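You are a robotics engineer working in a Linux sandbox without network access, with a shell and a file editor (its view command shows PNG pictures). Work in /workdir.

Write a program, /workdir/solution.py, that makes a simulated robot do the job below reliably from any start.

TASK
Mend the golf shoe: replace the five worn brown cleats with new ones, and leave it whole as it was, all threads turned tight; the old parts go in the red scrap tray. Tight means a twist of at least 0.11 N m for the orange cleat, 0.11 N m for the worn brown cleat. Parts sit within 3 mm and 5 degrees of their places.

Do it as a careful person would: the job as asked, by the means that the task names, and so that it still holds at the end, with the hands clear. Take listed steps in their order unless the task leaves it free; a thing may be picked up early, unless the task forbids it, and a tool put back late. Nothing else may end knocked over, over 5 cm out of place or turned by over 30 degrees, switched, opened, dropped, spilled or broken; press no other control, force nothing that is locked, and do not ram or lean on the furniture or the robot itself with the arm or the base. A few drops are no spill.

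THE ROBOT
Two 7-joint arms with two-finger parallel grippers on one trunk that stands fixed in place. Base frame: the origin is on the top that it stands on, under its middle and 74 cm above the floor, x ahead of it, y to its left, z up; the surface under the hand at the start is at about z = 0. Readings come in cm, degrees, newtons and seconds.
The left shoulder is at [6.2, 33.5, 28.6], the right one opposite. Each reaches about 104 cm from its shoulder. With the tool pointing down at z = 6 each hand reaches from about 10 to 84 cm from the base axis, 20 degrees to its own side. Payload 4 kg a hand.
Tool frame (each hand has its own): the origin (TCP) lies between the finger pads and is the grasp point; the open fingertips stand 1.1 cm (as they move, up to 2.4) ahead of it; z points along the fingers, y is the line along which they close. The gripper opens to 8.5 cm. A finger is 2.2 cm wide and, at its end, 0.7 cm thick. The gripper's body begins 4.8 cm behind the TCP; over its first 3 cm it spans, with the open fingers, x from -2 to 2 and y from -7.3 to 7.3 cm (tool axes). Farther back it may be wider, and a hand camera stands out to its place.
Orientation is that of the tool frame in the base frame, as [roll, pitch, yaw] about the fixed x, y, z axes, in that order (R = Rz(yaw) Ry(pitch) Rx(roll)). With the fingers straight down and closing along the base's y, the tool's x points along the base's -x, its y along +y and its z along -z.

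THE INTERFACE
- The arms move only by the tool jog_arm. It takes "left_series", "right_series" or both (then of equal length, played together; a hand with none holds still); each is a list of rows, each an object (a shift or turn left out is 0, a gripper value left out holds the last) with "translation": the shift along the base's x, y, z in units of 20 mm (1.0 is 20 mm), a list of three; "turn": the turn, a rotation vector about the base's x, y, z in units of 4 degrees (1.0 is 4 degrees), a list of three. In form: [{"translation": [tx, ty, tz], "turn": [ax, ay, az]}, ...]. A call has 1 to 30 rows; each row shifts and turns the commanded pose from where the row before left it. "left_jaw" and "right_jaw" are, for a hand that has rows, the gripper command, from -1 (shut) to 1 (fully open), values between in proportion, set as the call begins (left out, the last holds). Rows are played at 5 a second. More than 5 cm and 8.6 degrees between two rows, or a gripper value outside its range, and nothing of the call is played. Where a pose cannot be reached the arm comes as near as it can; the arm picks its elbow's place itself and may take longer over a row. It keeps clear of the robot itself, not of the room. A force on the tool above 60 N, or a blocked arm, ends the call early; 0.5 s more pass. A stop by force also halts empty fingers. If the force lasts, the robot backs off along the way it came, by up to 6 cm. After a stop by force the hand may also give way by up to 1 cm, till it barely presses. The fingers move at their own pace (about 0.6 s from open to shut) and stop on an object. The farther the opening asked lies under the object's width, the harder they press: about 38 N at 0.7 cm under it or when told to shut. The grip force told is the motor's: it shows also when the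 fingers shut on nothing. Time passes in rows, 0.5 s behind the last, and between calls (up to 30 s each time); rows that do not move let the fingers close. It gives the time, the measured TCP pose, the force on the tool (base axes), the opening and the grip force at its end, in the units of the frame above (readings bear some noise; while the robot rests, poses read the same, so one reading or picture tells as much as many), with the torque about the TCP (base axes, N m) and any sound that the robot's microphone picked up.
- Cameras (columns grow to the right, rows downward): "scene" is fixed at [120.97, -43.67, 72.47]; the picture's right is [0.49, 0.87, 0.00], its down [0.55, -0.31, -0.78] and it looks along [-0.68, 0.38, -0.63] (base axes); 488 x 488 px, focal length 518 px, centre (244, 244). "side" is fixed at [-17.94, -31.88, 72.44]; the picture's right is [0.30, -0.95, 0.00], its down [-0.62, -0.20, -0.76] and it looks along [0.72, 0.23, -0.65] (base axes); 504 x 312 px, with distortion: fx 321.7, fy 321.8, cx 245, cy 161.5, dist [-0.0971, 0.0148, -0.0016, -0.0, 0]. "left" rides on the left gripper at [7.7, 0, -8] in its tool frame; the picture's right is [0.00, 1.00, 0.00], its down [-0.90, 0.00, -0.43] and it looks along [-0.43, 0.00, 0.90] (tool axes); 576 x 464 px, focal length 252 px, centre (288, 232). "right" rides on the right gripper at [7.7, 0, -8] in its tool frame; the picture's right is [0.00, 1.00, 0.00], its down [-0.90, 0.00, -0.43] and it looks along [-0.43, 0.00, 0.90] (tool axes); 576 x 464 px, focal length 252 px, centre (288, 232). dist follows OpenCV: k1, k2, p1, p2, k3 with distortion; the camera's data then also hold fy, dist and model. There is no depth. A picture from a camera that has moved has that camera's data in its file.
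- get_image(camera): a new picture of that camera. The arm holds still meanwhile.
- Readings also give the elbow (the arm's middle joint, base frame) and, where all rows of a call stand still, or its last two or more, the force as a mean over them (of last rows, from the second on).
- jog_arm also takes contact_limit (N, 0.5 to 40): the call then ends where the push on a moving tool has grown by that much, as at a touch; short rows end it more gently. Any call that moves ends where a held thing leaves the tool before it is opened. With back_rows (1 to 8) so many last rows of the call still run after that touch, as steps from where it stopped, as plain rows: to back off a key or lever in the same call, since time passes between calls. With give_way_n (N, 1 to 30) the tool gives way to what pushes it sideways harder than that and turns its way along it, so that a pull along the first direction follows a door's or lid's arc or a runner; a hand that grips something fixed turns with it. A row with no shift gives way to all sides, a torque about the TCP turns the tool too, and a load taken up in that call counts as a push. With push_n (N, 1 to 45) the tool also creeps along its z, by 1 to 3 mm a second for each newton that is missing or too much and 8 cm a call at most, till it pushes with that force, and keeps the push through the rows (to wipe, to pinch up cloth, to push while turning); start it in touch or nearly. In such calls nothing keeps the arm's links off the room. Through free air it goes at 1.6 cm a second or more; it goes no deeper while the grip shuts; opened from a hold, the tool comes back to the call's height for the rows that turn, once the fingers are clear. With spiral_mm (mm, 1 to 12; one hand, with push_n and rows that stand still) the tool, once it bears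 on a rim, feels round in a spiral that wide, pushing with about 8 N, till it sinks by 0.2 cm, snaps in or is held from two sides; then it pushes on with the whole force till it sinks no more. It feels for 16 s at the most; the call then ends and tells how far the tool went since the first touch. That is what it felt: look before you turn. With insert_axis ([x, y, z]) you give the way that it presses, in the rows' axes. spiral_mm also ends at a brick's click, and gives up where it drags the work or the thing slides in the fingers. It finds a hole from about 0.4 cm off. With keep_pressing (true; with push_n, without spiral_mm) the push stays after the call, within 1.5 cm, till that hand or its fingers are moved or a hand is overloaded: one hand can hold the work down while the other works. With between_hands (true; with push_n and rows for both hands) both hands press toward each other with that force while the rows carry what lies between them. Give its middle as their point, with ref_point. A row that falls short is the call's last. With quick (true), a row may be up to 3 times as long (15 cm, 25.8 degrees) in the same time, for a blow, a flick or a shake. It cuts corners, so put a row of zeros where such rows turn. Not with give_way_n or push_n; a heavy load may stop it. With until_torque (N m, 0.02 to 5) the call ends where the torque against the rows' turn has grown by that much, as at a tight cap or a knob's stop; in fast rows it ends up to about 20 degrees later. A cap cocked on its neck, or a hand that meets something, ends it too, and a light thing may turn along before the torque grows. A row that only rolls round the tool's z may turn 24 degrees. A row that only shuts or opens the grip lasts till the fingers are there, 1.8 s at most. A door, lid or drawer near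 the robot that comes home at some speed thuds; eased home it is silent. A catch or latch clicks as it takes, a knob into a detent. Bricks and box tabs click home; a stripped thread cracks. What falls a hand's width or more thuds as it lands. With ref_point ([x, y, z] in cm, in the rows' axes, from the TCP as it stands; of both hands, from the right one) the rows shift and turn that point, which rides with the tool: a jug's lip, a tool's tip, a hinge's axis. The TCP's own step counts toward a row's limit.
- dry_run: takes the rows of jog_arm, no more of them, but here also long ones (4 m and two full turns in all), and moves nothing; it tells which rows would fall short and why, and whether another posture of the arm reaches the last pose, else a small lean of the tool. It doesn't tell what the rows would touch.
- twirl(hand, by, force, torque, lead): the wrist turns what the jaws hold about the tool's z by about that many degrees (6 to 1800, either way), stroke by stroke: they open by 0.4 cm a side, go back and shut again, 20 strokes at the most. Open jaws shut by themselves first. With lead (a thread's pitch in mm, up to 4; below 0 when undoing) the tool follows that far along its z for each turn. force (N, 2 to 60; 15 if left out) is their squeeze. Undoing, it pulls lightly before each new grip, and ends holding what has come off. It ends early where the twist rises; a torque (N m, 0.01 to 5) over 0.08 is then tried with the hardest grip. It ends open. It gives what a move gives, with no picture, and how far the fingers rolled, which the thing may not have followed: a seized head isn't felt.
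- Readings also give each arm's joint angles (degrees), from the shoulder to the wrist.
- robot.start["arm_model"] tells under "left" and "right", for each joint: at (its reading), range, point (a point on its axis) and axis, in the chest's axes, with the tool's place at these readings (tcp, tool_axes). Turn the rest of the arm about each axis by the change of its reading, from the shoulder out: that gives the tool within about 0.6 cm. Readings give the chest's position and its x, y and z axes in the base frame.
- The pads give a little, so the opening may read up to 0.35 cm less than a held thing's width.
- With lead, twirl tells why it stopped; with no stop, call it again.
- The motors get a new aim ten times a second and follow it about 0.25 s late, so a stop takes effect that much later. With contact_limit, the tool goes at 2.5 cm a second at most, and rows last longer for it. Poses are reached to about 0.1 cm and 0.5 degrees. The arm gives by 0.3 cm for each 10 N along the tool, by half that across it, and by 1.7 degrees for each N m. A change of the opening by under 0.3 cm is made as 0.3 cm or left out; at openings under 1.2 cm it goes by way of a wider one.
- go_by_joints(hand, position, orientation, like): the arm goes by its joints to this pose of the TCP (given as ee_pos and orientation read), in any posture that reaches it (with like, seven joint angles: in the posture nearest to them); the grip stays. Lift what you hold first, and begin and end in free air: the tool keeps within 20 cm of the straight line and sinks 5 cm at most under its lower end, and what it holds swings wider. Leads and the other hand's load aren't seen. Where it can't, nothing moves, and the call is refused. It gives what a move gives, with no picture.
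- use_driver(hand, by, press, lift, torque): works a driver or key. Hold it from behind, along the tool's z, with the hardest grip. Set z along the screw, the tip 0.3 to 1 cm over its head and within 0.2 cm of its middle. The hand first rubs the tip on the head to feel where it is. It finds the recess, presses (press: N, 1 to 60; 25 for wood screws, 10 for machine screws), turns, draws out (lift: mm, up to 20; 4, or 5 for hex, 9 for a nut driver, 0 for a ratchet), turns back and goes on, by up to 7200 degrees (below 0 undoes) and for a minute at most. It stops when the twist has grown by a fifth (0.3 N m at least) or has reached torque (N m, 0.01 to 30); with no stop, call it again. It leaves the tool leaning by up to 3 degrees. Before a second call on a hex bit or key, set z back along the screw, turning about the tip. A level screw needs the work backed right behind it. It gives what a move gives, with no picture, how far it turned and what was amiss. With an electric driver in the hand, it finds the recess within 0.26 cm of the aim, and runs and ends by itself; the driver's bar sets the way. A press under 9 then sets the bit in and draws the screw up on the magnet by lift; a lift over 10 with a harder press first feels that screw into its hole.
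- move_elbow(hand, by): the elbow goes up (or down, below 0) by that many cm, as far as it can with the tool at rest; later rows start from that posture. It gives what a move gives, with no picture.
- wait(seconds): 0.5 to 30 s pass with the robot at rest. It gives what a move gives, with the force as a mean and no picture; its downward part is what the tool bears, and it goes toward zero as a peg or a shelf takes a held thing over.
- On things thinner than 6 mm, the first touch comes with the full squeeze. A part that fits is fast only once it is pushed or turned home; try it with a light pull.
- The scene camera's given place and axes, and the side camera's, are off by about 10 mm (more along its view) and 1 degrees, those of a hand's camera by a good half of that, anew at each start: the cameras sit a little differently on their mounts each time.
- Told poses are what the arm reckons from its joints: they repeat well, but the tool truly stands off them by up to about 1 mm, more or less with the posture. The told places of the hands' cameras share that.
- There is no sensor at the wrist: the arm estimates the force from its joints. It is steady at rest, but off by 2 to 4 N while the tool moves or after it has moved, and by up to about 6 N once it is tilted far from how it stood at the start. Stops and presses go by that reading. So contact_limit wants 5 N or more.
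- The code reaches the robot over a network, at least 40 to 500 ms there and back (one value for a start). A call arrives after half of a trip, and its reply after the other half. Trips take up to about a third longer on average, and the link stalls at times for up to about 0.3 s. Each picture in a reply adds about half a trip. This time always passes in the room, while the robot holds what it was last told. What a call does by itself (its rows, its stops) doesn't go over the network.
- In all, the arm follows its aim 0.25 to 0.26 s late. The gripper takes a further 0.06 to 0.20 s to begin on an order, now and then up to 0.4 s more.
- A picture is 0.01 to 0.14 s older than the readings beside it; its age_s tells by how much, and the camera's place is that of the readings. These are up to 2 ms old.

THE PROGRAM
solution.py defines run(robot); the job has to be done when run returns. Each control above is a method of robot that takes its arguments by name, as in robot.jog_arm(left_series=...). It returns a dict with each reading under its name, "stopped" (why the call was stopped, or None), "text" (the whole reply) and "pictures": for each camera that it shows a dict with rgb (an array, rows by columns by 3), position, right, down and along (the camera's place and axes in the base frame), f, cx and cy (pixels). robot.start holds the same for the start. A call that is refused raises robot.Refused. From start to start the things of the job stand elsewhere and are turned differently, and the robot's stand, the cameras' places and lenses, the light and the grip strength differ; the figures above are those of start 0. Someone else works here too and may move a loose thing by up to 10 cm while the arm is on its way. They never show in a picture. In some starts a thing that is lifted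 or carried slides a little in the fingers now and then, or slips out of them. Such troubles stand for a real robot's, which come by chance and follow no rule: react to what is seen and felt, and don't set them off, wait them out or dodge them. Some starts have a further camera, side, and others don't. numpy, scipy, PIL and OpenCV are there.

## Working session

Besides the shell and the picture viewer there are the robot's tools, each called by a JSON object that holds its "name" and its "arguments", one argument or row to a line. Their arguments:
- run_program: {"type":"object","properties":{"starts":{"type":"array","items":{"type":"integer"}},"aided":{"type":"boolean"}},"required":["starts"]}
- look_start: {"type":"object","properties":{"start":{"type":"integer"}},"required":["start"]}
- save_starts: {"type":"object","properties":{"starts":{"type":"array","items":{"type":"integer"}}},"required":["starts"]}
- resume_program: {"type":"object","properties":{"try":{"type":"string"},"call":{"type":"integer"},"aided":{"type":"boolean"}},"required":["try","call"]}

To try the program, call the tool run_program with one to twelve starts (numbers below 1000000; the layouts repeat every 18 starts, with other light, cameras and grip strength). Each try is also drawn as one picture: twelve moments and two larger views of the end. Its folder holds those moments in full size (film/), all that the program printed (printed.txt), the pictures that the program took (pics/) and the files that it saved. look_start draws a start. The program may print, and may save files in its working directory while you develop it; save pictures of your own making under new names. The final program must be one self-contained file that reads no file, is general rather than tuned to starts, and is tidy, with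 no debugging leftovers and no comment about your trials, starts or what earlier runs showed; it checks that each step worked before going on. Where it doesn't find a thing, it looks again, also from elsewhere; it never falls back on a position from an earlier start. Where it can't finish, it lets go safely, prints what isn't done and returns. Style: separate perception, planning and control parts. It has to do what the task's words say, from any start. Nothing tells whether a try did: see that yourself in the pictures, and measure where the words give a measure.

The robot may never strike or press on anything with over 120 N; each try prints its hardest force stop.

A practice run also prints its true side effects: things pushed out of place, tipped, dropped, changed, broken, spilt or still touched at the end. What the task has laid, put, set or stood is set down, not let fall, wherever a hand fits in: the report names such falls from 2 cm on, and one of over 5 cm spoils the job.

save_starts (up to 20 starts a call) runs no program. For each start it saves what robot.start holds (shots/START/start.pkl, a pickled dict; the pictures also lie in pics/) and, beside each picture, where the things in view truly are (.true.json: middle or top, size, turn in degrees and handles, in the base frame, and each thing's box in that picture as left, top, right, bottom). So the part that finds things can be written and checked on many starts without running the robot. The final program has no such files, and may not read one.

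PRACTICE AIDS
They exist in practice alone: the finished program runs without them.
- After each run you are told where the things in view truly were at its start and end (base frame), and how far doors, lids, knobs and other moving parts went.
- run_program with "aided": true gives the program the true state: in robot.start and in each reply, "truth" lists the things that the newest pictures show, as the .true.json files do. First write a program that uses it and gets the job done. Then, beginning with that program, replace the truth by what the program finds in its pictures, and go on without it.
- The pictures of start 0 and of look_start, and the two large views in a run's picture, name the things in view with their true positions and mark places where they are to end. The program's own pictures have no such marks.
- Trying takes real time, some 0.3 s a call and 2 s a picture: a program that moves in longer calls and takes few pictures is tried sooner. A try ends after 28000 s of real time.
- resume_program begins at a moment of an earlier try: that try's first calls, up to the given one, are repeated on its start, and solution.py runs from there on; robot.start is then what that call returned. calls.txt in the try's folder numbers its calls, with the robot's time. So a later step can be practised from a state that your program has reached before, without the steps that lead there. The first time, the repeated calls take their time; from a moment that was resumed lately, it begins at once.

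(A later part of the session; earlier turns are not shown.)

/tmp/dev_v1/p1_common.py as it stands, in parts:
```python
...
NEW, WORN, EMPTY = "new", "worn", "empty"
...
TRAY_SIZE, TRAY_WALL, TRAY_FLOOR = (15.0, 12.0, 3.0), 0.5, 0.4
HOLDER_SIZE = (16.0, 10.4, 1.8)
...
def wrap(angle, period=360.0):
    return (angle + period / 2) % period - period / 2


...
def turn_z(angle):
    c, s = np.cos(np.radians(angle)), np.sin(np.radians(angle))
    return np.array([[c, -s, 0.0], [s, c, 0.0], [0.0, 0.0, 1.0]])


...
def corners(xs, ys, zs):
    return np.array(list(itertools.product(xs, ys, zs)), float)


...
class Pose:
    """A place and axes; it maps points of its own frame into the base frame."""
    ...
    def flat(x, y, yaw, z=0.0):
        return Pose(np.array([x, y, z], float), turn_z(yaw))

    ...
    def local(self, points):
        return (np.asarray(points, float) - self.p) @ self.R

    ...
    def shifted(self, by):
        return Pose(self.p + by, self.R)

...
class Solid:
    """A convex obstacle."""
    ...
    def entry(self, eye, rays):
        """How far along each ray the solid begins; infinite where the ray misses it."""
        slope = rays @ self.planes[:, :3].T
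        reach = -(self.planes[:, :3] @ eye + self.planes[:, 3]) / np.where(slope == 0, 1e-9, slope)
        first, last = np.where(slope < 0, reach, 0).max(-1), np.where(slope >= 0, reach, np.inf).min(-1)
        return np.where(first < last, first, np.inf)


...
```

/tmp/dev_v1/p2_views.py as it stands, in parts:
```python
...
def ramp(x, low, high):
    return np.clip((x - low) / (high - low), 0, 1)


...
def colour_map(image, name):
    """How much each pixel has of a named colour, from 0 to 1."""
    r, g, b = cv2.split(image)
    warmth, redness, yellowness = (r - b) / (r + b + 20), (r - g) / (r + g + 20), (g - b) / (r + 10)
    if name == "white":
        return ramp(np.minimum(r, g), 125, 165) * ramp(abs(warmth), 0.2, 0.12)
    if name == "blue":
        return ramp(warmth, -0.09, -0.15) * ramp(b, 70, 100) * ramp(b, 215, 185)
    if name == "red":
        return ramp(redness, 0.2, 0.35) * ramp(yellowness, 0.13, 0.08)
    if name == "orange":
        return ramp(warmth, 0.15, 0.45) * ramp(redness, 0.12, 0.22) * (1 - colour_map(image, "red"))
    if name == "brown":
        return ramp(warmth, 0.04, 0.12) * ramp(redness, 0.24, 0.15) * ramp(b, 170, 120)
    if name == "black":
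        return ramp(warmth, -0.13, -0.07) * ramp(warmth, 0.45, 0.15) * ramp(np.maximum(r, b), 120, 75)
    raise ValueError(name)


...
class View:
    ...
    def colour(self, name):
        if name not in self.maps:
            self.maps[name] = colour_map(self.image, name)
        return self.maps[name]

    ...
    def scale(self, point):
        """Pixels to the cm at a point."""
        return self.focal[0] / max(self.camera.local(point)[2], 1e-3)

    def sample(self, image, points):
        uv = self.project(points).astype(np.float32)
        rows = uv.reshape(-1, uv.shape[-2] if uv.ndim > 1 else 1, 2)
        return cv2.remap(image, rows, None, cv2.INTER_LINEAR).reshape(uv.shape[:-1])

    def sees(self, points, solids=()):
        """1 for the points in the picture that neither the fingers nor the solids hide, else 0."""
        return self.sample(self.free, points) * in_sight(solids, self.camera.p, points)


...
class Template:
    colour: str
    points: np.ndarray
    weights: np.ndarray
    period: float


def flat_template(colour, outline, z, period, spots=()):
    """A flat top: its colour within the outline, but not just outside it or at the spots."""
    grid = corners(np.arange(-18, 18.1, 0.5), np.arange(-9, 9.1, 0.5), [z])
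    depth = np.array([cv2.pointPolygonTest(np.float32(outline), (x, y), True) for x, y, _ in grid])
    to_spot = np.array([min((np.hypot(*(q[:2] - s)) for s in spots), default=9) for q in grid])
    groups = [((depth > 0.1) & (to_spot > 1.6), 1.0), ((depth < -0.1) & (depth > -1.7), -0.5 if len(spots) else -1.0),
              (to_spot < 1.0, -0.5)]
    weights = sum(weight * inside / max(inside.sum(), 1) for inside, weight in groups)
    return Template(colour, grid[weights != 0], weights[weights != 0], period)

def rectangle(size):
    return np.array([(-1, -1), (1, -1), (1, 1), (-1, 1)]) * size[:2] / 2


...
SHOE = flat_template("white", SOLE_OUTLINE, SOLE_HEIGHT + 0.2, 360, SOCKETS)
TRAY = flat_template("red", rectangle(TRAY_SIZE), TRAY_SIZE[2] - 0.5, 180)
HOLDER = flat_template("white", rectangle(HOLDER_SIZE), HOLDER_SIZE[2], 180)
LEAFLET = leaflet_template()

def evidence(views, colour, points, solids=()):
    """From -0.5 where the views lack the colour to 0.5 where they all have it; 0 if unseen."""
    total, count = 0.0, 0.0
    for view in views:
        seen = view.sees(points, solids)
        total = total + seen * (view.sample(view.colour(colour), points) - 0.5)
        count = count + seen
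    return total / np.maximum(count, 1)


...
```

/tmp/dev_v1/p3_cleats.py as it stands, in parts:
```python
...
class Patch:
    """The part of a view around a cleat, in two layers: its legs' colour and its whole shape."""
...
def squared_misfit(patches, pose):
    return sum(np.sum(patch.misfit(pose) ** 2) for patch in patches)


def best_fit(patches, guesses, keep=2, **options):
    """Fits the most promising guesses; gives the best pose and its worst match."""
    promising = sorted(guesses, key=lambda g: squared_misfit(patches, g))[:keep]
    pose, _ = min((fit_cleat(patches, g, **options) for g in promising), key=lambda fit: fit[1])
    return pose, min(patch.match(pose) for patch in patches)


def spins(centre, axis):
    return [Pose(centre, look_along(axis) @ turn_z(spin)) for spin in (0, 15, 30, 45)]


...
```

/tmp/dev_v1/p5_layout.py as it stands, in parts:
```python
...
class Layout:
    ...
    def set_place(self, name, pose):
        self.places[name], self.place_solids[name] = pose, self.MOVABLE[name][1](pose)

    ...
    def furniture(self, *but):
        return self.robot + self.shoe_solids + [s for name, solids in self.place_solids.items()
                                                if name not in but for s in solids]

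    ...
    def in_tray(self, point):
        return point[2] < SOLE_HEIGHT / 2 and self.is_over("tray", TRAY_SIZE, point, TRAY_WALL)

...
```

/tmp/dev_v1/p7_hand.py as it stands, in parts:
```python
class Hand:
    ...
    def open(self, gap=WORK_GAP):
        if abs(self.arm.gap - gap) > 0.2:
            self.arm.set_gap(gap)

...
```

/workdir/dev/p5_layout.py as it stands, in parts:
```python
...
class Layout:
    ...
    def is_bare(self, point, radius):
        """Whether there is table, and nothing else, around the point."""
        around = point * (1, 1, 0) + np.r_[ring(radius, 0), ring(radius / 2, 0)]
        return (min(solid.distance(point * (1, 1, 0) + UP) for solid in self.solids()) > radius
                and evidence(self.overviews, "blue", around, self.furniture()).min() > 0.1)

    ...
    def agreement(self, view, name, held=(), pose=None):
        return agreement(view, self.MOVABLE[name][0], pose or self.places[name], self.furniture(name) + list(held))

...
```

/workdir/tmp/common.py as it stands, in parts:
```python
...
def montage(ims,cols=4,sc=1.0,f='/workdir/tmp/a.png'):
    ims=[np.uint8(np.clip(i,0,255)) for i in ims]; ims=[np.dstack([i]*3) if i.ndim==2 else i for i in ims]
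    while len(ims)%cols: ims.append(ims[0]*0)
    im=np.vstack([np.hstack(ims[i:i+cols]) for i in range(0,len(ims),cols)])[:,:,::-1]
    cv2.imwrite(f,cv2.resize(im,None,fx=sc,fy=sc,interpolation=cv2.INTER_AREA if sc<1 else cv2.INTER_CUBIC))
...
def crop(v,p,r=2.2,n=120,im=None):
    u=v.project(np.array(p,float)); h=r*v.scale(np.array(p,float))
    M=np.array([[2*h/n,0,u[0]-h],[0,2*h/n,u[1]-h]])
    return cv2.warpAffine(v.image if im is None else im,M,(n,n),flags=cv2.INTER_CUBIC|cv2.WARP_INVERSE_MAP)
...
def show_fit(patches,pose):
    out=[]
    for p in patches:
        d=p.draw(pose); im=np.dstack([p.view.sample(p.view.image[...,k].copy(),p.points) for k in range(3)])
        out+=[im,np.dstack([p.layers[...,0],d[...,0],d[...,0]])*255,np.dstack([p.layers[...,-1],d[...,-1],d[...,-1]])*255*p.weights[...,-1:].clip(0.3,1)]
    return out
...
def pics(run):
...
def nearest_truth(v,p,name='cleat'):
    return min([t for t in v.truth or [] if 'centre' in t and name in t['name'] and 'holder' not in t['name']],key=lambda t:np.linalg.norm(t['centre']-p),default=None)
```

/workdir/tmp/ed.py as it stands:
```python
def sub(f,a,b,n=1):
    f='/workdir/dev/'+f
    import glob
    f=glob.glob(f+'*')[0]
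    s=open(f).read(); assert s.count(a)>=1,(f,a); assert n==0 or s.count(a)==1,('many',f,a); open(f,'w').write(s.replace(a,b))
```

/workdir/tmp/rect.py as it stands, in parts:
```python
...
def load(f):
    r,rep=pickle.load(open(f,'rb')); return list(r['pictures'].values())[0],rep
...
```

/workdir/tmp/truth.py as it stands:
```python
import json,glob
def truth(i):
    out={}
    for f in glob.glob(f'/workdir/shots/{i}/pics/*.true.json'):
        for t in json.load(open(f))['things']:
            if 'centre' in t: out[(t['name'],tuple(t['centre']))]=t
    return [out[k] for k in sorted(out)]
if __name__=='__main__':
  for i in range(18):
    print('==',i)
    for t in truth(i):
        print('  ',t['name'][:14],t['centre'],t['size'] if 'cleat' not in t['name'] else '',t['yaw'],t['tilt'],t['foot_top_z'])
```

```bash
cd /workdir && grep -n -B26 -A6 " pic 172 " runs/014_start11/debug.txt | cut -c1-180; grep calibrate runs/014_start11/debug.txt; cat > tmp/t13.py <<'EOF'
exec(open('/workdir/tmp/common.py').read())
ims=[]
for run,i in (('014_start11',57),('014_start11',172),('014_start11',100),('014_start12',96),('014_start1',76),('014_start17',69)):
    view,L=pics(run); v=view(i); c=v.tool((0,0,2.1)); ims.append(crop(v,c,2.6,168))
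    t=nearest_truth(v,c); tc=v.tool.local(t['centre']); print(run,i,tc,t['tilt'],v.side,v.mount.error)
    P=Patch(v,c,NEW); g=min(spins(v.tool(tc-(0,0,0.22)),-v.tool.axis),key=lambda g:squared_misfit([P],g)); h,m=best_fit([P],[g],leeway=(.001,.001,.001,.01,.01))
    ims+=[cv2.resize(x,(168,168)) for x in show_fit([P],h)]
montage(ims,8,1)
EOF
export OMP_NUM_THREADS=1; python tmp/t13.py
```

```text
661- 670  1148s   < examine  -> <[85.46  8.45  0.97] ax[-0.  0.  1.] y142> [1.9]
662- 670  1148s   > pick <[85.46  8.45  0.97] ax[-0.  0.  1.] y142> new 3.60
663- 674  1160s       pic 167 [81.22  7.65  5.95] gap 3.64 [('oran', [85.6, 8.4, 0.7], -159.0, 0)]
664- 674  1160s       < find_again <[85.46  8.45  0.97] ax[-0.  0.  1.] y142> new -> (<[85.43  8.37  0.97] ax[-0.01 -0.    1.  ] y-159> 0.98) [0.1]
665- 674  1160s     < aim <[85.46  8.45  0.97] ax[-0.  0.  1.] y142> new -> [-0.03 -0.08  0.  ] [0.1]
666- 676  1166s     feel [84.17  8.15  2.95] short 0.14 F [-0.6  0.5 -0.9]
667- 676  1166s     > take <[85.43  8.37  0.97] ax[-0.  0.  1.] y142> new <[84.38  8.19  2.73] ax[ 0.7   0.12 -0.71] y10>
668- 677  1166s         pic 168 [84.11  8.22  3.05] gap 3.64 [('oran', [85.6, 8.4, 0.7], -159.0, 0)]
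669- 677  1166s         < find_again <[85.43  8.37  0.97] ax[-0.  0.  1.] y142> new -> (<[85.44  8.41  0.97] ax[-0.01  0.    1.  ] y-160> 0.98) [0.1]
670- 677  1166s       < aim <[85.43  8.37  0.97] ax[-0.  0.  1.] y142> new -> [0.01 0.04 0.  ] [0.1]
671- 678  1168s       feel [84.39  8.23  2.73] short 0.15 F [-1.4  0.6 -0.4]
672- 682  1174s pic 169 [81.33  7.53  7.56] gap 2.4 [('oran', [82.5, 7.8, 5.5], -159.0, 0)]
673- 682  1174s < find_in_hand <[-0.53 -0.    1.97] ax[ 0.7  -0.   -0.71] y-122> -> (<[-0.51  0.08  2.01] ax[ 0.68 -0.   -0.74] y-15> 0.95) [0.1]
674- 682  1174s > regrip 
675- 682  1174s   > set_down 
676- 686  1184s     pic 170 [ 71.2  -25.37   4.35] gap 2.4 [('oran', [71.9, -26.2, 2.2], 138.0, 3)]
677- 686  1184s     < find_in_hand <[-0.51  0.08  2.01] ax[ 0.68 -0.   -0.74] y-15> -> (<[-0.58  0.1   2.09] ax[ 0.67  0.   -0.74] y-18> 0.90) [0.1]
678- 687  1186s     > lay_down <[ 71.15 -25.27   2.31] ax[ 0.39 -0.54 -0.74] y-54> 1.00
679- 688  1189s       stopped: stopped in row 12 (right hand): the force on the tool changed by as much as was asked; the commanded pose now 
680- 688  1189s       feel [ 71.15 -25.27   2.31] short 0.55 F [-0.9  1.9 -0.2]
681- 690  1192s   < set_down  -> . [2.3]
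682- 691  1196s   > take <[ 71.64 -26.11   0.97] ax[-0. -0.  1.] y-40> new <[ 71.64 -26.11   2.97] ax[ 0.  0. -1.] y-54>
683- 692  1196s       pic 171 [ 71.6  -26.09   2.97] gap 3.68 [('oran', [71.8, -26.2, 0.7], 139.0, 0)]
684- 692  1196s       < find_again <[ 71.64 -26.11   0.97] ax[-0. -0.  1.] y-40> new -> (<[ 71.7  -26.06   0.96] ax[ 0.01 -0.01  1.  ] y-159> 0.87) [0.1]
685- 692  1196s     < aim <[ 71.64 -26.11   0.97] ax[-0. -0.  1.] y-40> new -> [ 0.06  0.06 -0.  ] [0.1]
686- 693  1197s     feel [ 71.7  -26.06   2.97] short 0.24 F [-0.8  1.6  1.1]
687: 697  1202s pic 172 [ 71.68 -26.27   5.79] gap 2.36 [('oran', [71.8, -26.3, 3.5], 140.0, 0)]
688- 697  1202s < find_in_hand <[-0.14 -0.    1.94] ax[-0. -0. -1.] y-13> -> (<[-0.21  0.03  2.26] ax[ 0.28 -0.    0.96] y-131> 0.73) [0.1]
689- 697  1202s > put_aside 
690- 697  1202s   > set_down None
691- 700  1207s     pic 173 [ 66.66 -20.34   4.41] gap 2.36 [('oran', [66.8, -20.4, 2.2], 146.0, 1)]
692- 700  1207s     < find_in_hand <[-0.14 -0.    1.94] ax[-0. -0. -1.] y-13> -> (<[-0.16  0.02  2.18] ax[ 0.27 -0.    0.96] y-127> 0.75) [0.1]
693- 701  1209s     > lay_down <[ 66.75 -20.23   2.31] ax[-0.  0. -1.] y-48> 1.00
  36    63s     < calibrate <[55.54 -3.51  0.  ] ax[0. 0. 1.] y-0> -> (<[54.89 -3.46  0.07] ax[0. 0. 1.] y0> 0.24) [1.1]
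  36    63s     < calibrate <[54.89 -3.46  0.07] ax[0. 0. 1.] y0> -> (<[54.89 -3.46  0.07] ax[0. 0. 1.] y0> 0.24) [1.2]
 213   412s     < calibrate <[54.89 -3.46  0.07] ax[0. 0. 1.] y0> -> (<[55.07 -3.59  0.07] ax[0. 0. 1.] y-0> 0.28) [0.6]
 213   412s     < calibrate <[55.07 -3.59  0.07] ax[0. 0. 1.] y-0> -> (<[55.08 -3.59  0.06] ax[0. 0. 1.] y-0> 0.28) [0.7]
014_start11 57 [0.25 0.03 2.29] 1 right [-0.24 -0.07 -0.69 -0.29 -0.65  0.17]
014_start11 172 [0.2  0.08 2.26] 0 right [-0.24 -0.07 -0.69 -0.29 -0.65  0.17]
014_start11 100 [0.   0.21 2.28] 0 right [-0.24 -0.07 -0.69 -0.29 -0.65  0.17]
014_start12 96 [ 0.03 -0.09  2.29] 0 right [-0.42  0.01 -0.58  0.39  0.16 -0.32]
014_start1 76 [-0.13 -0.09  2.29] 0 left [ 0.28  0.16 -0.3  -0.2  -0.23 -0.27]
014_start17 69 [0.07 0.07 2.19] 0 left [ 0.31 -0.17  0.96 -0.03 -0.73  0.05]
```

View /workdir/tmp/a.png

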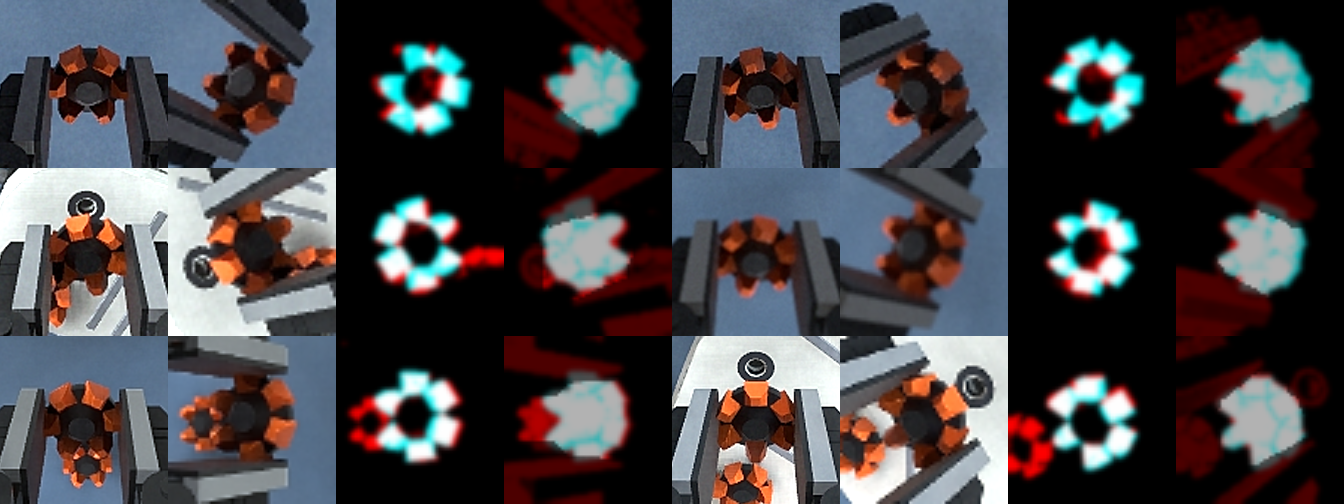

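```bash
cd /workdir && cat > tmp/t16.py <<'EOF'
exec(open('/workdir/tmp/common.py').read())
def feats(px):
    r,g,b=px.T; return np.c_[(r-b)/(r+b+20),(r-g)/(r+g+20),(g-b)/(r+10),r]
for run in sorted(glob.glob('/workdir/runs/014_*')):
    run=os.path.basename(run); view,L=pics(run); O=[];Rr=[]
    for i in range(0,view.n,3):
        v=view(i)
        for t in v.truth or []:
            if 'orange' in t['name'] and 'centre' in t and v.scale(np.array(t['centre']))>14 and not L.in_tray(np.array(t['centre'])):
                px=crop(v,t['centre'],1.3,30).reshape(-1,3); f=feats(px); f=f[(f[:,0]>0.3)&(f[:,1]>0.17)]
                if len(f)>100: O.append(np.percentile(f,[20,50],axis=0).ravel())
        tr=L.places['tray']; pts=tr(corners(np.arange(-6,6,.5),np.arange(-4.5,4.5,.5),[0.4])); s=v.sees(pts,L.shoe_solids)>0.9
        if s.sum()>100:
            px=np.c_[tuple(v.sample(v.image[...,k].copy(),pts[s]) for k in range(3))]; f=feats(px); f=f[f[:,1]>0.2]
            if len(f)>80: Rr.append(np.percentile(f,[50,90],axis=0).ravel())
    O=np.array(O);Rr=np.array(Rr)
    print(run,'leg yel p20 (min,med)',O[:,2].min().round(2),np.median(O[:,2]).round(2),'p50',O[:,6].min().round(2),np.median(O[:,6]).round(2),'redness',np.median(O[:,5]).round(2),'| tray yel p90 (med,max)',np.median(Rr[:,6]).round(2),Rr[:,6].max().round(2),'p50',np.median(Rr[:,2]).round(2),'redness',np.median(Rr[:,1]).round(2))
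EOF
export OMP_NUM_THREADS=1; python tmp/t16.py
```

```text
014_start0 leg yel p20 (min,med) 0.1 0.14 p50 0.17 0.18 redness 0.36 | tray yel p90 (med,max) 0.04 0.05 p50 0.03 redness 0.47
014_start1 leg yel p20 (min,med) 0.09 0.14 p50 0.15 0.19 redness 0.35 | tray yel p90 (med,max) 0.03 0.05 p50 0.02 redness 0.45
014_start10 leg yel p20 (min,med) 0.09 0.13 p50 0.14 0.18 redness 0.36 | tray yel p90 (med,max) 0.04 0.07 p50 0.03 redness 0.47
014_start11 leg yel p20 (min,med) 0.03 0.11 p50 0.11 0.17 redness 0.37 | tray yel p90 (med,max) 0.04 0.06 p50 0.02 redness 0.43
014_start12 leg yel p20 (min,med) 0.09 0.12 p50 0.15 0.17 redness 0.37 | tray yel p90 (med,max) 0.03 0.06 p50 0.02 redness 0.43
014_start14 leg yel p20 (min,med) 0.07 0.12 p50 0.1 0.17 redness 0.35 | tray yel p90 (med,max) 0.03 0.04 p50 0.02 redness 0.46
014_start16 leg yel p20 (min,med) 0.07 0.13 p50 0.13 0.18 redness 0.37 | tray yel p90 (med,max) 0.03 0.04 p50 0.02 redness 0.45
014_start17 leg yel p20 (min,med) 0.07 0.14 p50 0.15 0.19 redness 0.36 | tray yel p90 (med,max) 0.03 0.04 p50 0.02 redness 0.46
014_start2 leg yel p20 (min,med) 0.08 0.13 p50 0.15 0.17 redness 0.36 | tray yel p90 (med,max) 0.02 0.05 p50 0.01 redness 0.43
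014_start3 leg yel p20 (min,med) 0.09 0.14 p50 0.15 0.17 redness 0.36 | tray yel p90 (med,max) 0.03 0.07 p50 0.02 redness 0.43
014_start4 leg yel p20 (min,med) 0.09 0.14 p50 0.13 0.18 redness 0.37 | tray yel p90 (med,max) 0.04 0.11 p50 0.02 redness 0.46
014_start8 leg yel p20 (min,med) 0.06 0.12 p50 0.12 0.17 redness 0.37 | tray yel p90 (med,max) 0.0 0.04 p50 -0.02 redness 0.39
```

```bash
cd /workdir && grep -B8 -A8 "tray is not" runs/014_start4/debug.txt | cut -c1-170; echo; grep -B6 -A3 "tray is not" runs/014_start10/debug.txt | cut -c1-170; echo;  grep -B9 "examine Trouble" runs/014_start4/debug.txt | cut -c1-170
```

```text
 690  1144s   < comes_away  -> False [0.0]
 694  1154s   feel [52.54 -0.36 15.07] short 0.05 F [ 0.4 -1.5 -0.5]
 697  1162s   < comes_away  -> True [0.0]
 698  1163s > scrap 
 701  1170s   feel [17.05 -7.3   7.37] short 0.10 F [ 0.3 -1.  -0.9]
 702  1170s   pic 131 [17.05 -7.26  7.46] gap 2.42 [('worn', [17.0, -7.3, 5.3], -108.0, 0)]
 702  1170s   < set_place tray <[14.79 -3.24  0.  ] ax[0. 0. 1.] y-2> -> None [0.0]
 706  1173s   pic 132 [13.87 -8.02 26.01] gap 2.42 [('worn', [13.9, -7.5, 23.9], -87.0, 17)]
 706  1173s ! scrap Trouble('the tray is not where it was')
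 706  1173s > recover 
 707  1173s   pic 133 [13.89 -8.1  26.03] gap 2.42 [('worn', [14.0, -7.5, 23.9], -87.0, 17)]
 707  1173s > scrap 
 710  1180s   feel [12.77 -0.73  7.37] short 0.08 F [ 0.3 -2.1 -0.7]
 711  1180s   pic 134 [12.73 -0.69  7.43] gap 2.42 [('worn', [12.6, -0.7, 5.3], -169.0, 0)]
 712  1183s   feel [12.77 -0.73  4.27] short 0.12 F [ 1.  -1.7 -1.7]
 713  1183s   pic 135 [12.76 -0.61  4.25] gap 2.42 [('worn', [12.7, -0.6, 2.1], -169.0, 0)]
 713  1183s   > lay_down <[12.77 -0.73  2.67] ax[ 0.  0. -1.] y-2> 1.20

 339   617s   < comes_away  -> True [0.0]
 340   619s > scrap 
 343   626s   feel [29.6   9.88  7.4 ] short 0.04 F [-0.9 -1.6  0.1]
 344   626s   pic 62 [29.63  9.86  7.42] gap 2.35 [('worn', [29.6, 9.8, 5.2], -136.0, 0)]
 348   630s   pic 63 [31.07  4.98 26.03] gap 2.35 [('worn', [31.2, 5.6, 23.9], -146.0, 17)]
 348   630s   < set_place tray <[31.75  5.31  0.  ] ax[0. 0. 1.] y91> -> None [0.0]
 348   630s ! scrap Trouble('the tray is not where it was')
 348   630s > recover 
 349   630s   pic 64 [31.26  5.   26.05] gap 2.35 [('worn', [31.2, 5.6, 23.9], -146.0, 17)]
 349   630s > scrap 

 572   949s   > lay_down <[18.43 -3.69  2.69] ax[ 0.  0. -1.] y30> 1.20
 573   952s     stopped: stopped in row 10 (right hand): the force on the tool changed by as much as was asked; the commanded pose now 
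 573   952s     feel [18.43 -3.69  2.69] short 1.01 F [ 0.6 -0.9  0.2]
 576   956s > fetch new
 576   956s   > examine S(new [10.5 -3.5  0.9] f1)
 579   957s     pic 107 [ 9.48 -3.94 11.19] gap 3.63 [('worn', [10.0, -3.5, 1.1], 175.0, 0)]
 582   960s     pic 108 [11.07 -0.04  9.62] gap 3.63 [('worn', [10.0, -3.5, 1.1], 175.0, 0)]
 582   960s     < set_place tray <[17.14 -3.13  0.  ] ax[0. 0. 1.] y89> -> None [0.0]
 582   960s     < find_cleat [10.5 -3.5  0.9] new -> (<[10.05 -3.56  1.07] ax[-0. -0. -1.] y-7> 0.63) [0.7]
 582   960s   ! examine Trouble('the cleat could not be made out where it was seen')
```

```bash
cd /workdir && grep -n "Trouble\|> search\|< search\|> examine" runs/014_start10/debug.txt | grep -v "! fetch\|! pick\|! take" | cut -c1-150
```

```text
63:  86   160s   > examine S(new [ 26.5 -18.5   0.9] f1)
64:  86   160s   ! examine Trouble('the cleat could not be made out where it was seen')
69:  87   160s   > examine S(new [ 26.5 -42.    0.9] f1)
146: 180   322s   > examine S(new [ 40.25 -42.75   0.9 ] f1)
200: 251   463s   > examine S(new [ 21.   -48.75   0.9 ] f1)
213: 263   484s       ! aim Trouble('the cleat has moved')
221: 265   487s   > examine S(new [ 16.   -47.25   0.9 ] f1)
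287: 348   630s ! scrap Trouble('the tray is not where it was')
299: 359   644s   > examine S(new [ 19.75 -57.5    0.9 ] f1)
318: 380   676s ! start_thread Trouble('the cleat has slipped out of the fingers')
322: 382   678s   > examine S(new [ 20.75 -53.     0.9 ] f1)
429: 506   895s   > examine S(new [ 26.  -18.    0.9] f2)
445: 536   955s   > examine S(new [ 25.83 -18.03   1.  ] f2)
464: 555   992s   > examine S(new [33.25  3.    0.9 ] f1)
468: 561  1002s   ! examine Trouble('the cleat could not be made out where it was seen')
474: 565  1010s   > examine S(new [ 25.75 -18.     0.9 ] f3)
487: 580  1053s       ! aim Trouble('the cleat has moved')
496: 585  1065s   > examine S(new [ 25.63 -18.01   0.92] f4)
502: 596  1098s   > examine S(new [ 25.84 -18.06   0.96] f4)
515: 612  1137s       ! aim Trouble('the cleat has moved')
523: 614  1140s   > search new
553: 699  1269s   < search  -> True [17.7]
555: 699  1269s   > examine S(new [114.75 -78.     0.9 ] f1)
556: 699  1269s   ! examine Trouble('the cleat could not be made out where it was seen')
561: 700  1269s   > examine S(new [114.75 -78.     0.9 ] f2)
562: 700  1269s   ! examine Trouble('the cleat could not be made out where it was seen')
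568: 704  1277s   > examine S(new [114.75 -78.     0.9 ] f3)
569: 704  1277s   ! examine Trouble('the cleat could not be made out where it was seen')
575: 707  1278s   > examine S(new [114.75 -78.     0.9 ] f4)
576: 707  1278s   ! examine Trouble('the cleat could not be made out where it was seen')
581: 708  1278s   > search new
671: 883  1562s   < search  -> False [45.3]
```

```bash
cd /workdir && grep -n "set_place tray" runs/014_start4/debug.txt | cut -c1-120; cat > tmp/t17.py <<'EOF'
exec(open('/workdir/tmp/common.py').read())
ims=[]
for run,i in (('014_start4',108),('014_start4',131),('014_start4',132),('014_start4',134),('014_start10',62),('014_start10',63)):
    view,L=pics(run); v=view(i); ims.append(v.image)
    t=[t for t in v.truth if 'tray' in t['name']]
    print(run,i,[(x.get('centre'),x.get('yaw')) for x in t])
montage(ims,3,0.75)
EOF
export OMP_NUM_THREADS=1; python tmp/t17.py
```

```text
10:  18    24s   < set_place tray <[14.94 -3.46  0.  ] ax[0. 0. 1.] y-1> -> None [0.0]
19:  34    56s     < set_place tray <[13.79 -2.36  0.  ] ax[0. 0. 1.] y-4> -> None [0.0]
27:  37    63s   < set_place tray <[14.72 -3.47  0.  ] ax[0. 0. 1.] y-0> -> None [0.0]
98: 117   206s < set_place tray <[12.15 -2.44  0.  ] ax[0. 0. 1.] y15> -> None [0.0]
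133: 154   274s       < set_place tray <[14.27 -3.69  0.  ] ax[0. 0. 1.] y0> -> None [0.0]
543: 582   960s     < set_place tray <[17.14 -3.13  0.  ] ax[0. 0. 1.] y89> -> None [0.0]
655: 702  1170s   < set_place tray <[14.79 -3.24  0.  ] ax[0. 0. 1.] y-2> -> None [0.0]
014_start4 108 [(None, 0.0), ([15.0, -3.5, 1.5], 0.0)]
014_start4 131 [(None, 0.0), ([15.0, -3.5, 1.5], 0.0)]
014_start4 132 [(None, 0.0), ([15.0, -3.5, 1.5], 0.0)]
014_start4 134 [(None, 0.0), ([15.0, -3.5, 1.5], 0.0)]
014_start10 62 [(None, -90.0), ([31.5, 5.0, 1.5], -90.0)]
014_start10 63 [(None, -90.0), ([31.5, 5.0, 1.5], -90.0)]
```

View /workdir/tmp/a.png

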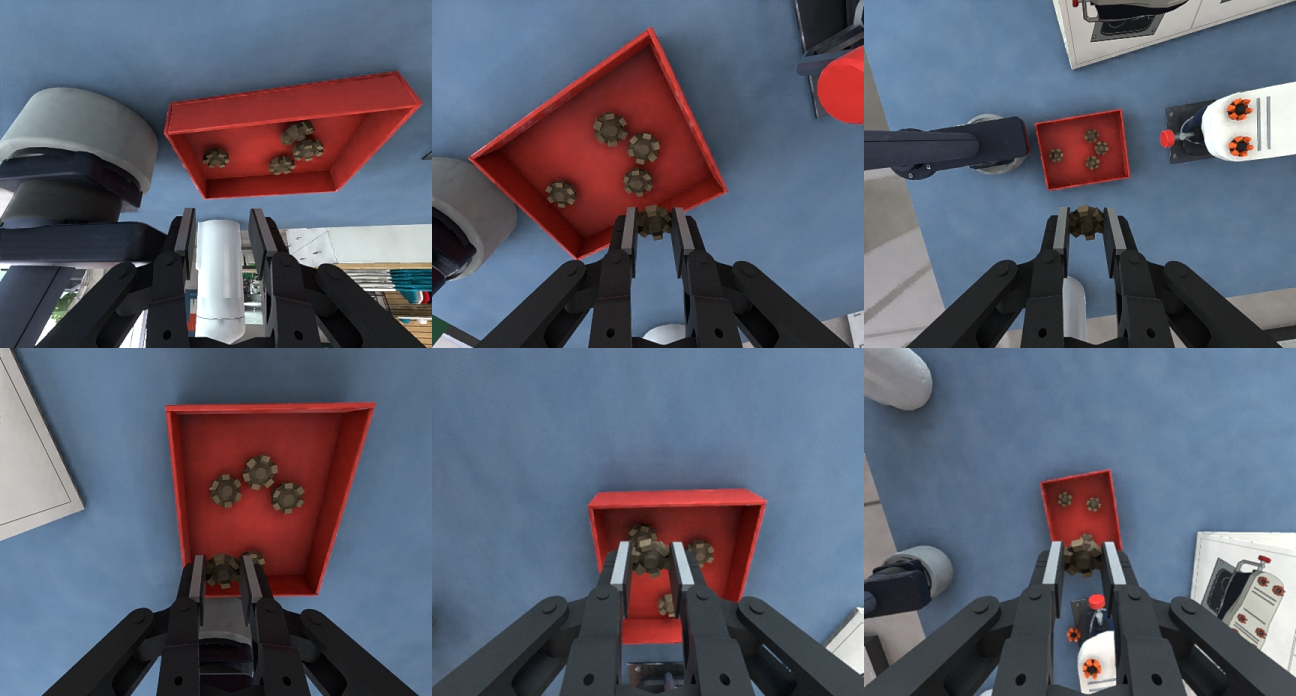

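```bash
cd /workdir && for d in runs/014_*; do echo -n "$(basename $d): "; awk '/< survey|> tighten/{f=1} f&&/set_place/{printf "%s%s %s %s; ", $5,$6,$7,$(NF-3)}' $d/debug.txt; echo; done; python - <<'EOF'
import pickle
P=pickle.load(open('/workdir/runs/014_start4/pics.pkl','rb'))[0]
for t in P[2][6]: print({k:v for k,v in t.items() if k not in('box',)})
EOF
```

```text
014_start0: 
014_start1: 
014_start10: tray<[31.94 9.83 y88>; tray<[31.75 5.31 y91>; tray<[34.06 4.38 y90>; tray<[31.57 5.05 y88>; 
014_start11: holder<[79.84 -3.12 y176>; holder<[83.06 -3.5 y0>; 
014_start12: 
014_start14: 
014_start16: tray<[18.27 -3.32 y-3>; 
014_start17: 
014_start2: 
014_start3: 
014_start4: tray<[12.15 -2.44 y15>; tray<[14.27 -3.69 y0>; tray<[17.14 -3.13 y89>; tray<[14.79 -3.24 y-2>; 
014_start8: holder<[75.03 -2.81 y176>; 
{'name': 'orange cleat', 'centre': [54.8, 5.2, 0.7], 'size': [2.5, 2.5, 1.3], 'yaw': -171.0, 'tilt': 0, 'foot_top_z': [0.0, 1.4]}
{'name': 'orange cleat', 'centre': [75.8, -11.5, 0.7], 'size': [2.5, 2.5, 1.3], 'yaw': -3.0, 'tilt': 180, 'foot_top_z': [0.0, 1.4]}
{'name': 'orange cleat', 'centre': [47.0, -6.6, 12.7], 'size': [2.5, 2.5, 1.3], 'yaw': 0.0, 'tilt': 0, 'foot_top_z': [12.1, 13.4]}
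{'name': 'orange cleat', 'centre': [60.7, -17.7, 2.0], 'size': [2.5, 2.5, 1.3], 'yaw': -124.0, 'tilt': 0, 'foot_top_z': [1.4, 2.7]}
{'name': 'orange cleat', 'centre': [47.4, 5.4, 0.7], 'size': [2.5, 2.5, 1.3], 'yaw': 143.0, 'tilt': 0, 'foot_top_z': [0.0, 1.4]}
{'name': 'orange cleat', 'centre': [85.7, -2.6, 0.7], 'size': [2.5, 2.5, 1.3], 'yaw': -153.0, 'tilt': 0, 'foot_top_z': [0.0, 1.4]}
{'name': 'orange cleat', 'centre': [57.4, -3.5, 12.7], 'size': [2.5, 2.5, 1.3], 'yaw': 0.0, 'tilt': 0, 'foot_top_z': [12.1, 13.4]}
{'name': 'worn brown cleat', 'centre': [33.8, -5.7, 12.7], 'size': [2.5, 2.5, 1.3], 'yaw': 0.0, 'tilt': 0, 'foot_top_z': [12.1, 13.4]}
{'name': 'worn brown cleat', 'centre': [33.8, -1.3, 12.7], 'size': [2.5, 2.5, 1.3], 'yaw': 0.0, 'tilt': 0, 'foot_top_z': [12.1, 13.4]}
{'name': 'worn brown cleat', 'centre': [47.0, -0.4, 12.7], 'size': [2.5, 2.5, 1.3], 'yaw': 0.0, 'tilt': 0, 'foot_top_z': [12.1, 13.4]}
{'name': 'worn brown cleat', 'centre': [52.5, -6.7, 12.7], 'size': [2.5, 2.5, 1.3], 'yaw': 0.0, 'tilt': 0, 'foot_top_z': [12.1, 13.4]}
{'name': 'worn brown cleat', 'centre': [52.5, -0.3, 12.7], 'size': [2.5, 2.5, 1.3], 'yaw': 0.0, 'tilt': 0, 'foot_top_z': [12.1, 13.4]}
{'name': 'red scrap tray', 'top': [15.0, -3.5, 0.4], 'size': [14.0, 11.0], 'yaw': 0.0}
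{'name': 'leaflet', 'centre': [35.0, 22.9, 13.3], 'size': [42.0, 19.3, 26.5], 'yaw': 7.0, 'tilt': 0, 'foot_top_z': [0.0, 26.5]}
```

```bash
cd /workdir && cp -r dev /tmp/dev_v2 && python - <<'EOF'
exec(open('tmp/ed.py').read())
sub('p2','ramp(yellowness, 0.13, 0.08)','ramp(yellowness, 0.095, 0.06)')
sub('p2','''    period: float


def flat_template''','''    period: float
    body: Solid = None

    def telling(self, eye):
        """Leaves out the points beside the thing that, seen from the eye, are in line with it."""
        if self.body is None:
            return 1.0
        return (self.weights > 0) | np.isinf(self.body.entry(eye, self.points - eye))


def flat_template''')
sub('p2','''def rectangle(size):
    return np.array([(-1, -1), (1, -1), (1, 1), (-1, 1)]) * size[:2] / 2
''','''def box_template(colour, size):
    """A box: its colour on top, but not around its top or its foot."""
    outline = np.array([(-1, -1), (1, -1), (1, 1), (-1, 1)]) * size[:2] / 2
    top = flat_template(colour, outline, size[2], 180)
    around = top.weights < 0
    weights = np.where(around, 0.7 * top.weights, top.weights)
    body = Solid(np.vstack([np.c_[outline, np.full(4, z)] for z in (0, size[2])]))
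    return Template(colour, np.r_[top.points, top.points[around] * (1, 1, 0)], np.r_[weights, weights[around]], 180, body)
''')
sub('p2','''TRAY = flat_template("red", rectangle(TRAY_SIZE), TRAY_SIZE[2] - 0.5, 180)
HOLDER = flat_template("white", rectangle(HOLDER_SIZE), HOLDER_SIZE[2], 180)''','''TRAY = box_template("red", TRAY_SIZE)
HOLDER = box_template("white", HOLDER_SIZE)''')
s=open('dev/p2_views.py').read()
i=s.index('def evidence(')
s=s[:i]+'''def evidence(views, colour, points, solids=(), telling=lambda view: 1.0):
    """From -0.5 where the views lack the colour to 0.5 where they all have it; and how well each point is seen."""
    total, count = 0.0, 0.0
    for view in views:
        seen = view.sees(points, solids) * telling(view)
        total = total + seen * (view.sample(view.colour(colour), points) - 0.5)
        count = count + seen
    return total / np.maximum(count, 1), np.minimum(count, 1)


def agreement(views, template, pose, solids=()):
    """The share of the template that the views show, and how well that share fits (1 is perfect)."""
    amounts, seen = evidence(views, template.colour, pose(template.points), solids,
                             lambda view: template.telling(pose.local(view.camera.p)))
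    parts = (template.weights > 0, template.weights < 0)
    shares = [abs(seen[part] @ template.weights[part]) for part in parts]
    fit = sum(amounts[part] @ template.weights[part] / max(share, 0.4) for part, share in zip(parts, shares))
    return min(shares), float(fit)


def locate(views, template, around, within, solids=(), step=0.75):
    """Where the template fits the views best, and how well."""
    margin = np.linalg.norm(template.points[:, :2], axis=1).max()
    pad, reach = int(margin / step) + 2, int(within / step)
    line = np.arange(-reach - pad, reach + pad + 1) * step
    x, y = np.meshgrid(around[0] + line, around[1] + line)
    levels = {z: np.float32(evidence(views, template.colour, np.dstack([x, y, np.full_like(x, z)]), solids)[0])
              for z in np.unique(template.points[:, 2])}
    found = []
    for yaw in np.arange(0, template.period, 6.0):
        cells = np.int32(np.round((template.points @ turn_z(yaw).T)[:, :2] / step)) + pad
        score = 0
        for z, level in levels.items():
            here = template.points[:, 2] == z
            kernel = np.zeros((2 * pad + 1, 2 * pad + 1), np.float32)
            np.add.at(kernel, (cells[here, 1], cells[here, 0]), template.weights[here])
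            score = score + cv2.matchTemplate(level, kernel, cv2.TM_CCORR)
        _, top, _, (i, j) = cv2.minMaxLoc(score)
        found.append((top, (x[0, i + pad], y[j + pad, 0], yaw)))

    def refined(guess):
        simplex = guess + np.r_[np.zeros((1, 3)), np.diag([0.6, 0.6, 3.0])]
        return minimize(lambda g: -agreement(views, template, Pose.flat(*g), solids)[1], guess, method="Nelder-Mead",
                        options={"initial_simplex": simplex, "xatol": 0.03, "fatol": 1e-4})

    best = np.array(max(found)[1])
    fit = min((refined(best + (0, 0, turn)) for turn in ((0, 90) if template.body else (0,))), key=lambda f: f.fun)
    return Pose.flat(*fit.x), -fit.fun
'''
open('dev/p2_views.py','w').write(s)
sub('p5','"blue", around, self.furniture()).min()','"blue", around, self.furniture())[0].min()')
sub('p5','return agreement(view, self','return agreement([view], self')
EOF
cat > tmp/t18.py <<'EOF'
exec(open('/workdir/tmp/common.py').read())
rng=np.random.default_rng(0)
for run in sys.argv[1:]:
    view,L=pics(run); s=int(run.split('start')[1]); V=[view(i) for i in range(0,view.n,2)]
    T={}
    for v in V:
        for t in v.truth or []:
            for name in('tray','holder','leaflet'):
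                if name in t['name'] and 'centre' in t: T[name]=Pose.flat(*t['centre'][:2],t['yaw'])@Pose.flat(0,-9.65*(name=='leaflet'),0)
    for k in T: L.set_place(k,T[k])
    out=run
    for name in T:
        A=[];B=[]
        for v in V:
            held=[Solid(v.tool((0,0,2))+corners(*[(-1.6,1.6)]*3))] if v.gap<2.7 else []
            sh,f=L.agreement(v,name,held)
            if sh>0.4:
                A.append(f); d=turn_z(rng.uniform(0,360))@(5,0,0); B.append(L.agreement(v,name,held,T[name].shifted(d))[1])
        high=[view(i) for i in range(6)]
        P,f=locate(high,L.MOVABLE[name][0],L.shoe((25,0,0)) if name=='holder' else L.shoe.p,20 if name=='holder' else 45,L.robot+L.shoe_solids)
        out+=f' | {name[:4]} n{len(A)} true min/p10 {min(A):.2f} {np.percentile(A,10):.2f} off5 med {np.median(B):.2f} loc {np.linalg.norm((P.p-T[name].p)):.1f} {wrap(P.yaw-T[name].yaw,180):.0f} {f:.2f}' if A else ''
    print(out,flush=True)
EOF
export OMP_NUM_THREADS=1; (python tmp/t18.py 014_start{0,1,2,3,4,8} > tmp/o1.txt &  python tmp/t18.py 014_start{10,11,12,14,16,17} > tmp/o2.txt; wait); cat tmp/o1.txt tmp/o2.txt
```

```text
014_start0 | leaf n3 true min/p10 0.83 0.84 off5 med 0.25 loc 0.8 0 0.82 | hold n14 true min/p10 0.96 0.96 off5 med 0.21 loc 0.3 -1 0.99 | tray n10 true min/p10 0.82 0.84 off5 med 0.25 loc 0.1 0 0.99
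014_start1 | leaf n8 true min/p10 0.72 0.82 off5 med 0.02 loc 0.2 1 0.75 | hold n10 true min/p10 0.90 0.96 off5 med 0.18 loc 0.1 -0 0.98 | tray n16 true min/p10 0.82 0.88 off5 med 0.12 loc 0.2 -0 0.99
014_start2 | leaf n10 true min/p10 0.66 0.81 off5 med 0.02 loc 1.1 2 0.68 | hold n20 true min/p10 0.95 0.97 off5 med 0.21 loc 0.1 -0 0.96 | tray n13 true min/p10 0.88 0.88 off5 med 0.27 loc 0.2 1 1.00
014_start3 | leaf n5 true min/p10 0.76 0.80 off5 med 0.32 loc 0.9 2 0.82 | hold n13 true min/p10 0.92 0.95 off5 med 0.23 loc 0.2 0 0.97 | tray n11 true min/p10 0.80 0.82 off5 med 0.21 loc 0.1 1 0.99
014_start4 | leaf n27 true min/p10 0.69 0.80 off5 med 0.07 loc 0.5 -0 0.79 | hold n17 true min/p10 0.92 0.94 off5 med 0.21 loc 0.0 -0 0.95 | tray n35 true min/p10 0.71 0.83 off5 med 0.17 loc 0.5 1 1.00
014_start8 | leaf n5 true min/p10 0.74 0.79 off5 med 0.13 loc 0.4 1 0.84 | hold n10 true min/p10 0.90 0.92 off5 med 0.16 loc 0.2 0 0.97 | tray n6 true min/p10 0.90 0.92 off5 med 0.23 loc 0.3 0 0.99
014_start10 | leaf n6 true min/p10 0.01 0.36 off5 med 0.02 loc 0.6 0 0.82 | hold n28 true min/p10 0.92 0.96 off5 med 0.16 loc 0.1 0 0.97 | tray n16 true min/p10 0.80 0.82 off5 med 0.10 loc 0.3 -0 0.99
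014_start11 | leaf n4 true min/p10 0.74 0.74 off5 med 0.28 loc 0.7 0 0.72 | hold n25 true min/p10 0.90 0.93 off5 med 0.14 loc 0.1 0 0.98 | tray n31 true min/p10 0.79 0.84 off5 med 0.28 loc 0.3 -0 0.97
014_start12 | leaf n4 true min/p10 0.75 0.77 off5 med 0.25 loc 0.4 -1 0.77 | hold n19 true min/p10 0.87 0.92 off5 med 0.22 loc 0.1 -0 0.95 | tray n9 true min/p10 0.85 0.88 off5 med 0.15 loc 0.1 -0 0.99
014_start14 | leaf n3 true min/p10 0.72 0.76 off5 med 0.21 loc 0.8 -1 0.80 | hold n21 true min/p10 0.94 0.95 off5 med 0.21 loc 0.1 -1 0.97 | tray n12 true min/p10 0.86 0.87 off5 med 0.22 loc 0.3 -0 0.99
014_start16 | leaf n6 true min/p10 0.69 0.75 off5 med 0.10 loc 0.7 1 0.70 | hold n21 true min/p10 0.88 0.96 off5 med 0.20 loc 0.1 0 0.99 | tray n10 true min/p10 0.84 0.88 off5 med 0.29 loc 0.2 -0 1.00
014_start17 | leaf n6 true min/p10 0.77 0.84 off5 med 0.22 loc 0.1 0 0.79 | hold n7 true min/p10 0.95 0.96 off5 med 0.22 loc 0.1 -0 0.98 | tray n9 true min/p10 0.76 0.80 off5 med 0.07 loc 0.5 -3 1.00
```

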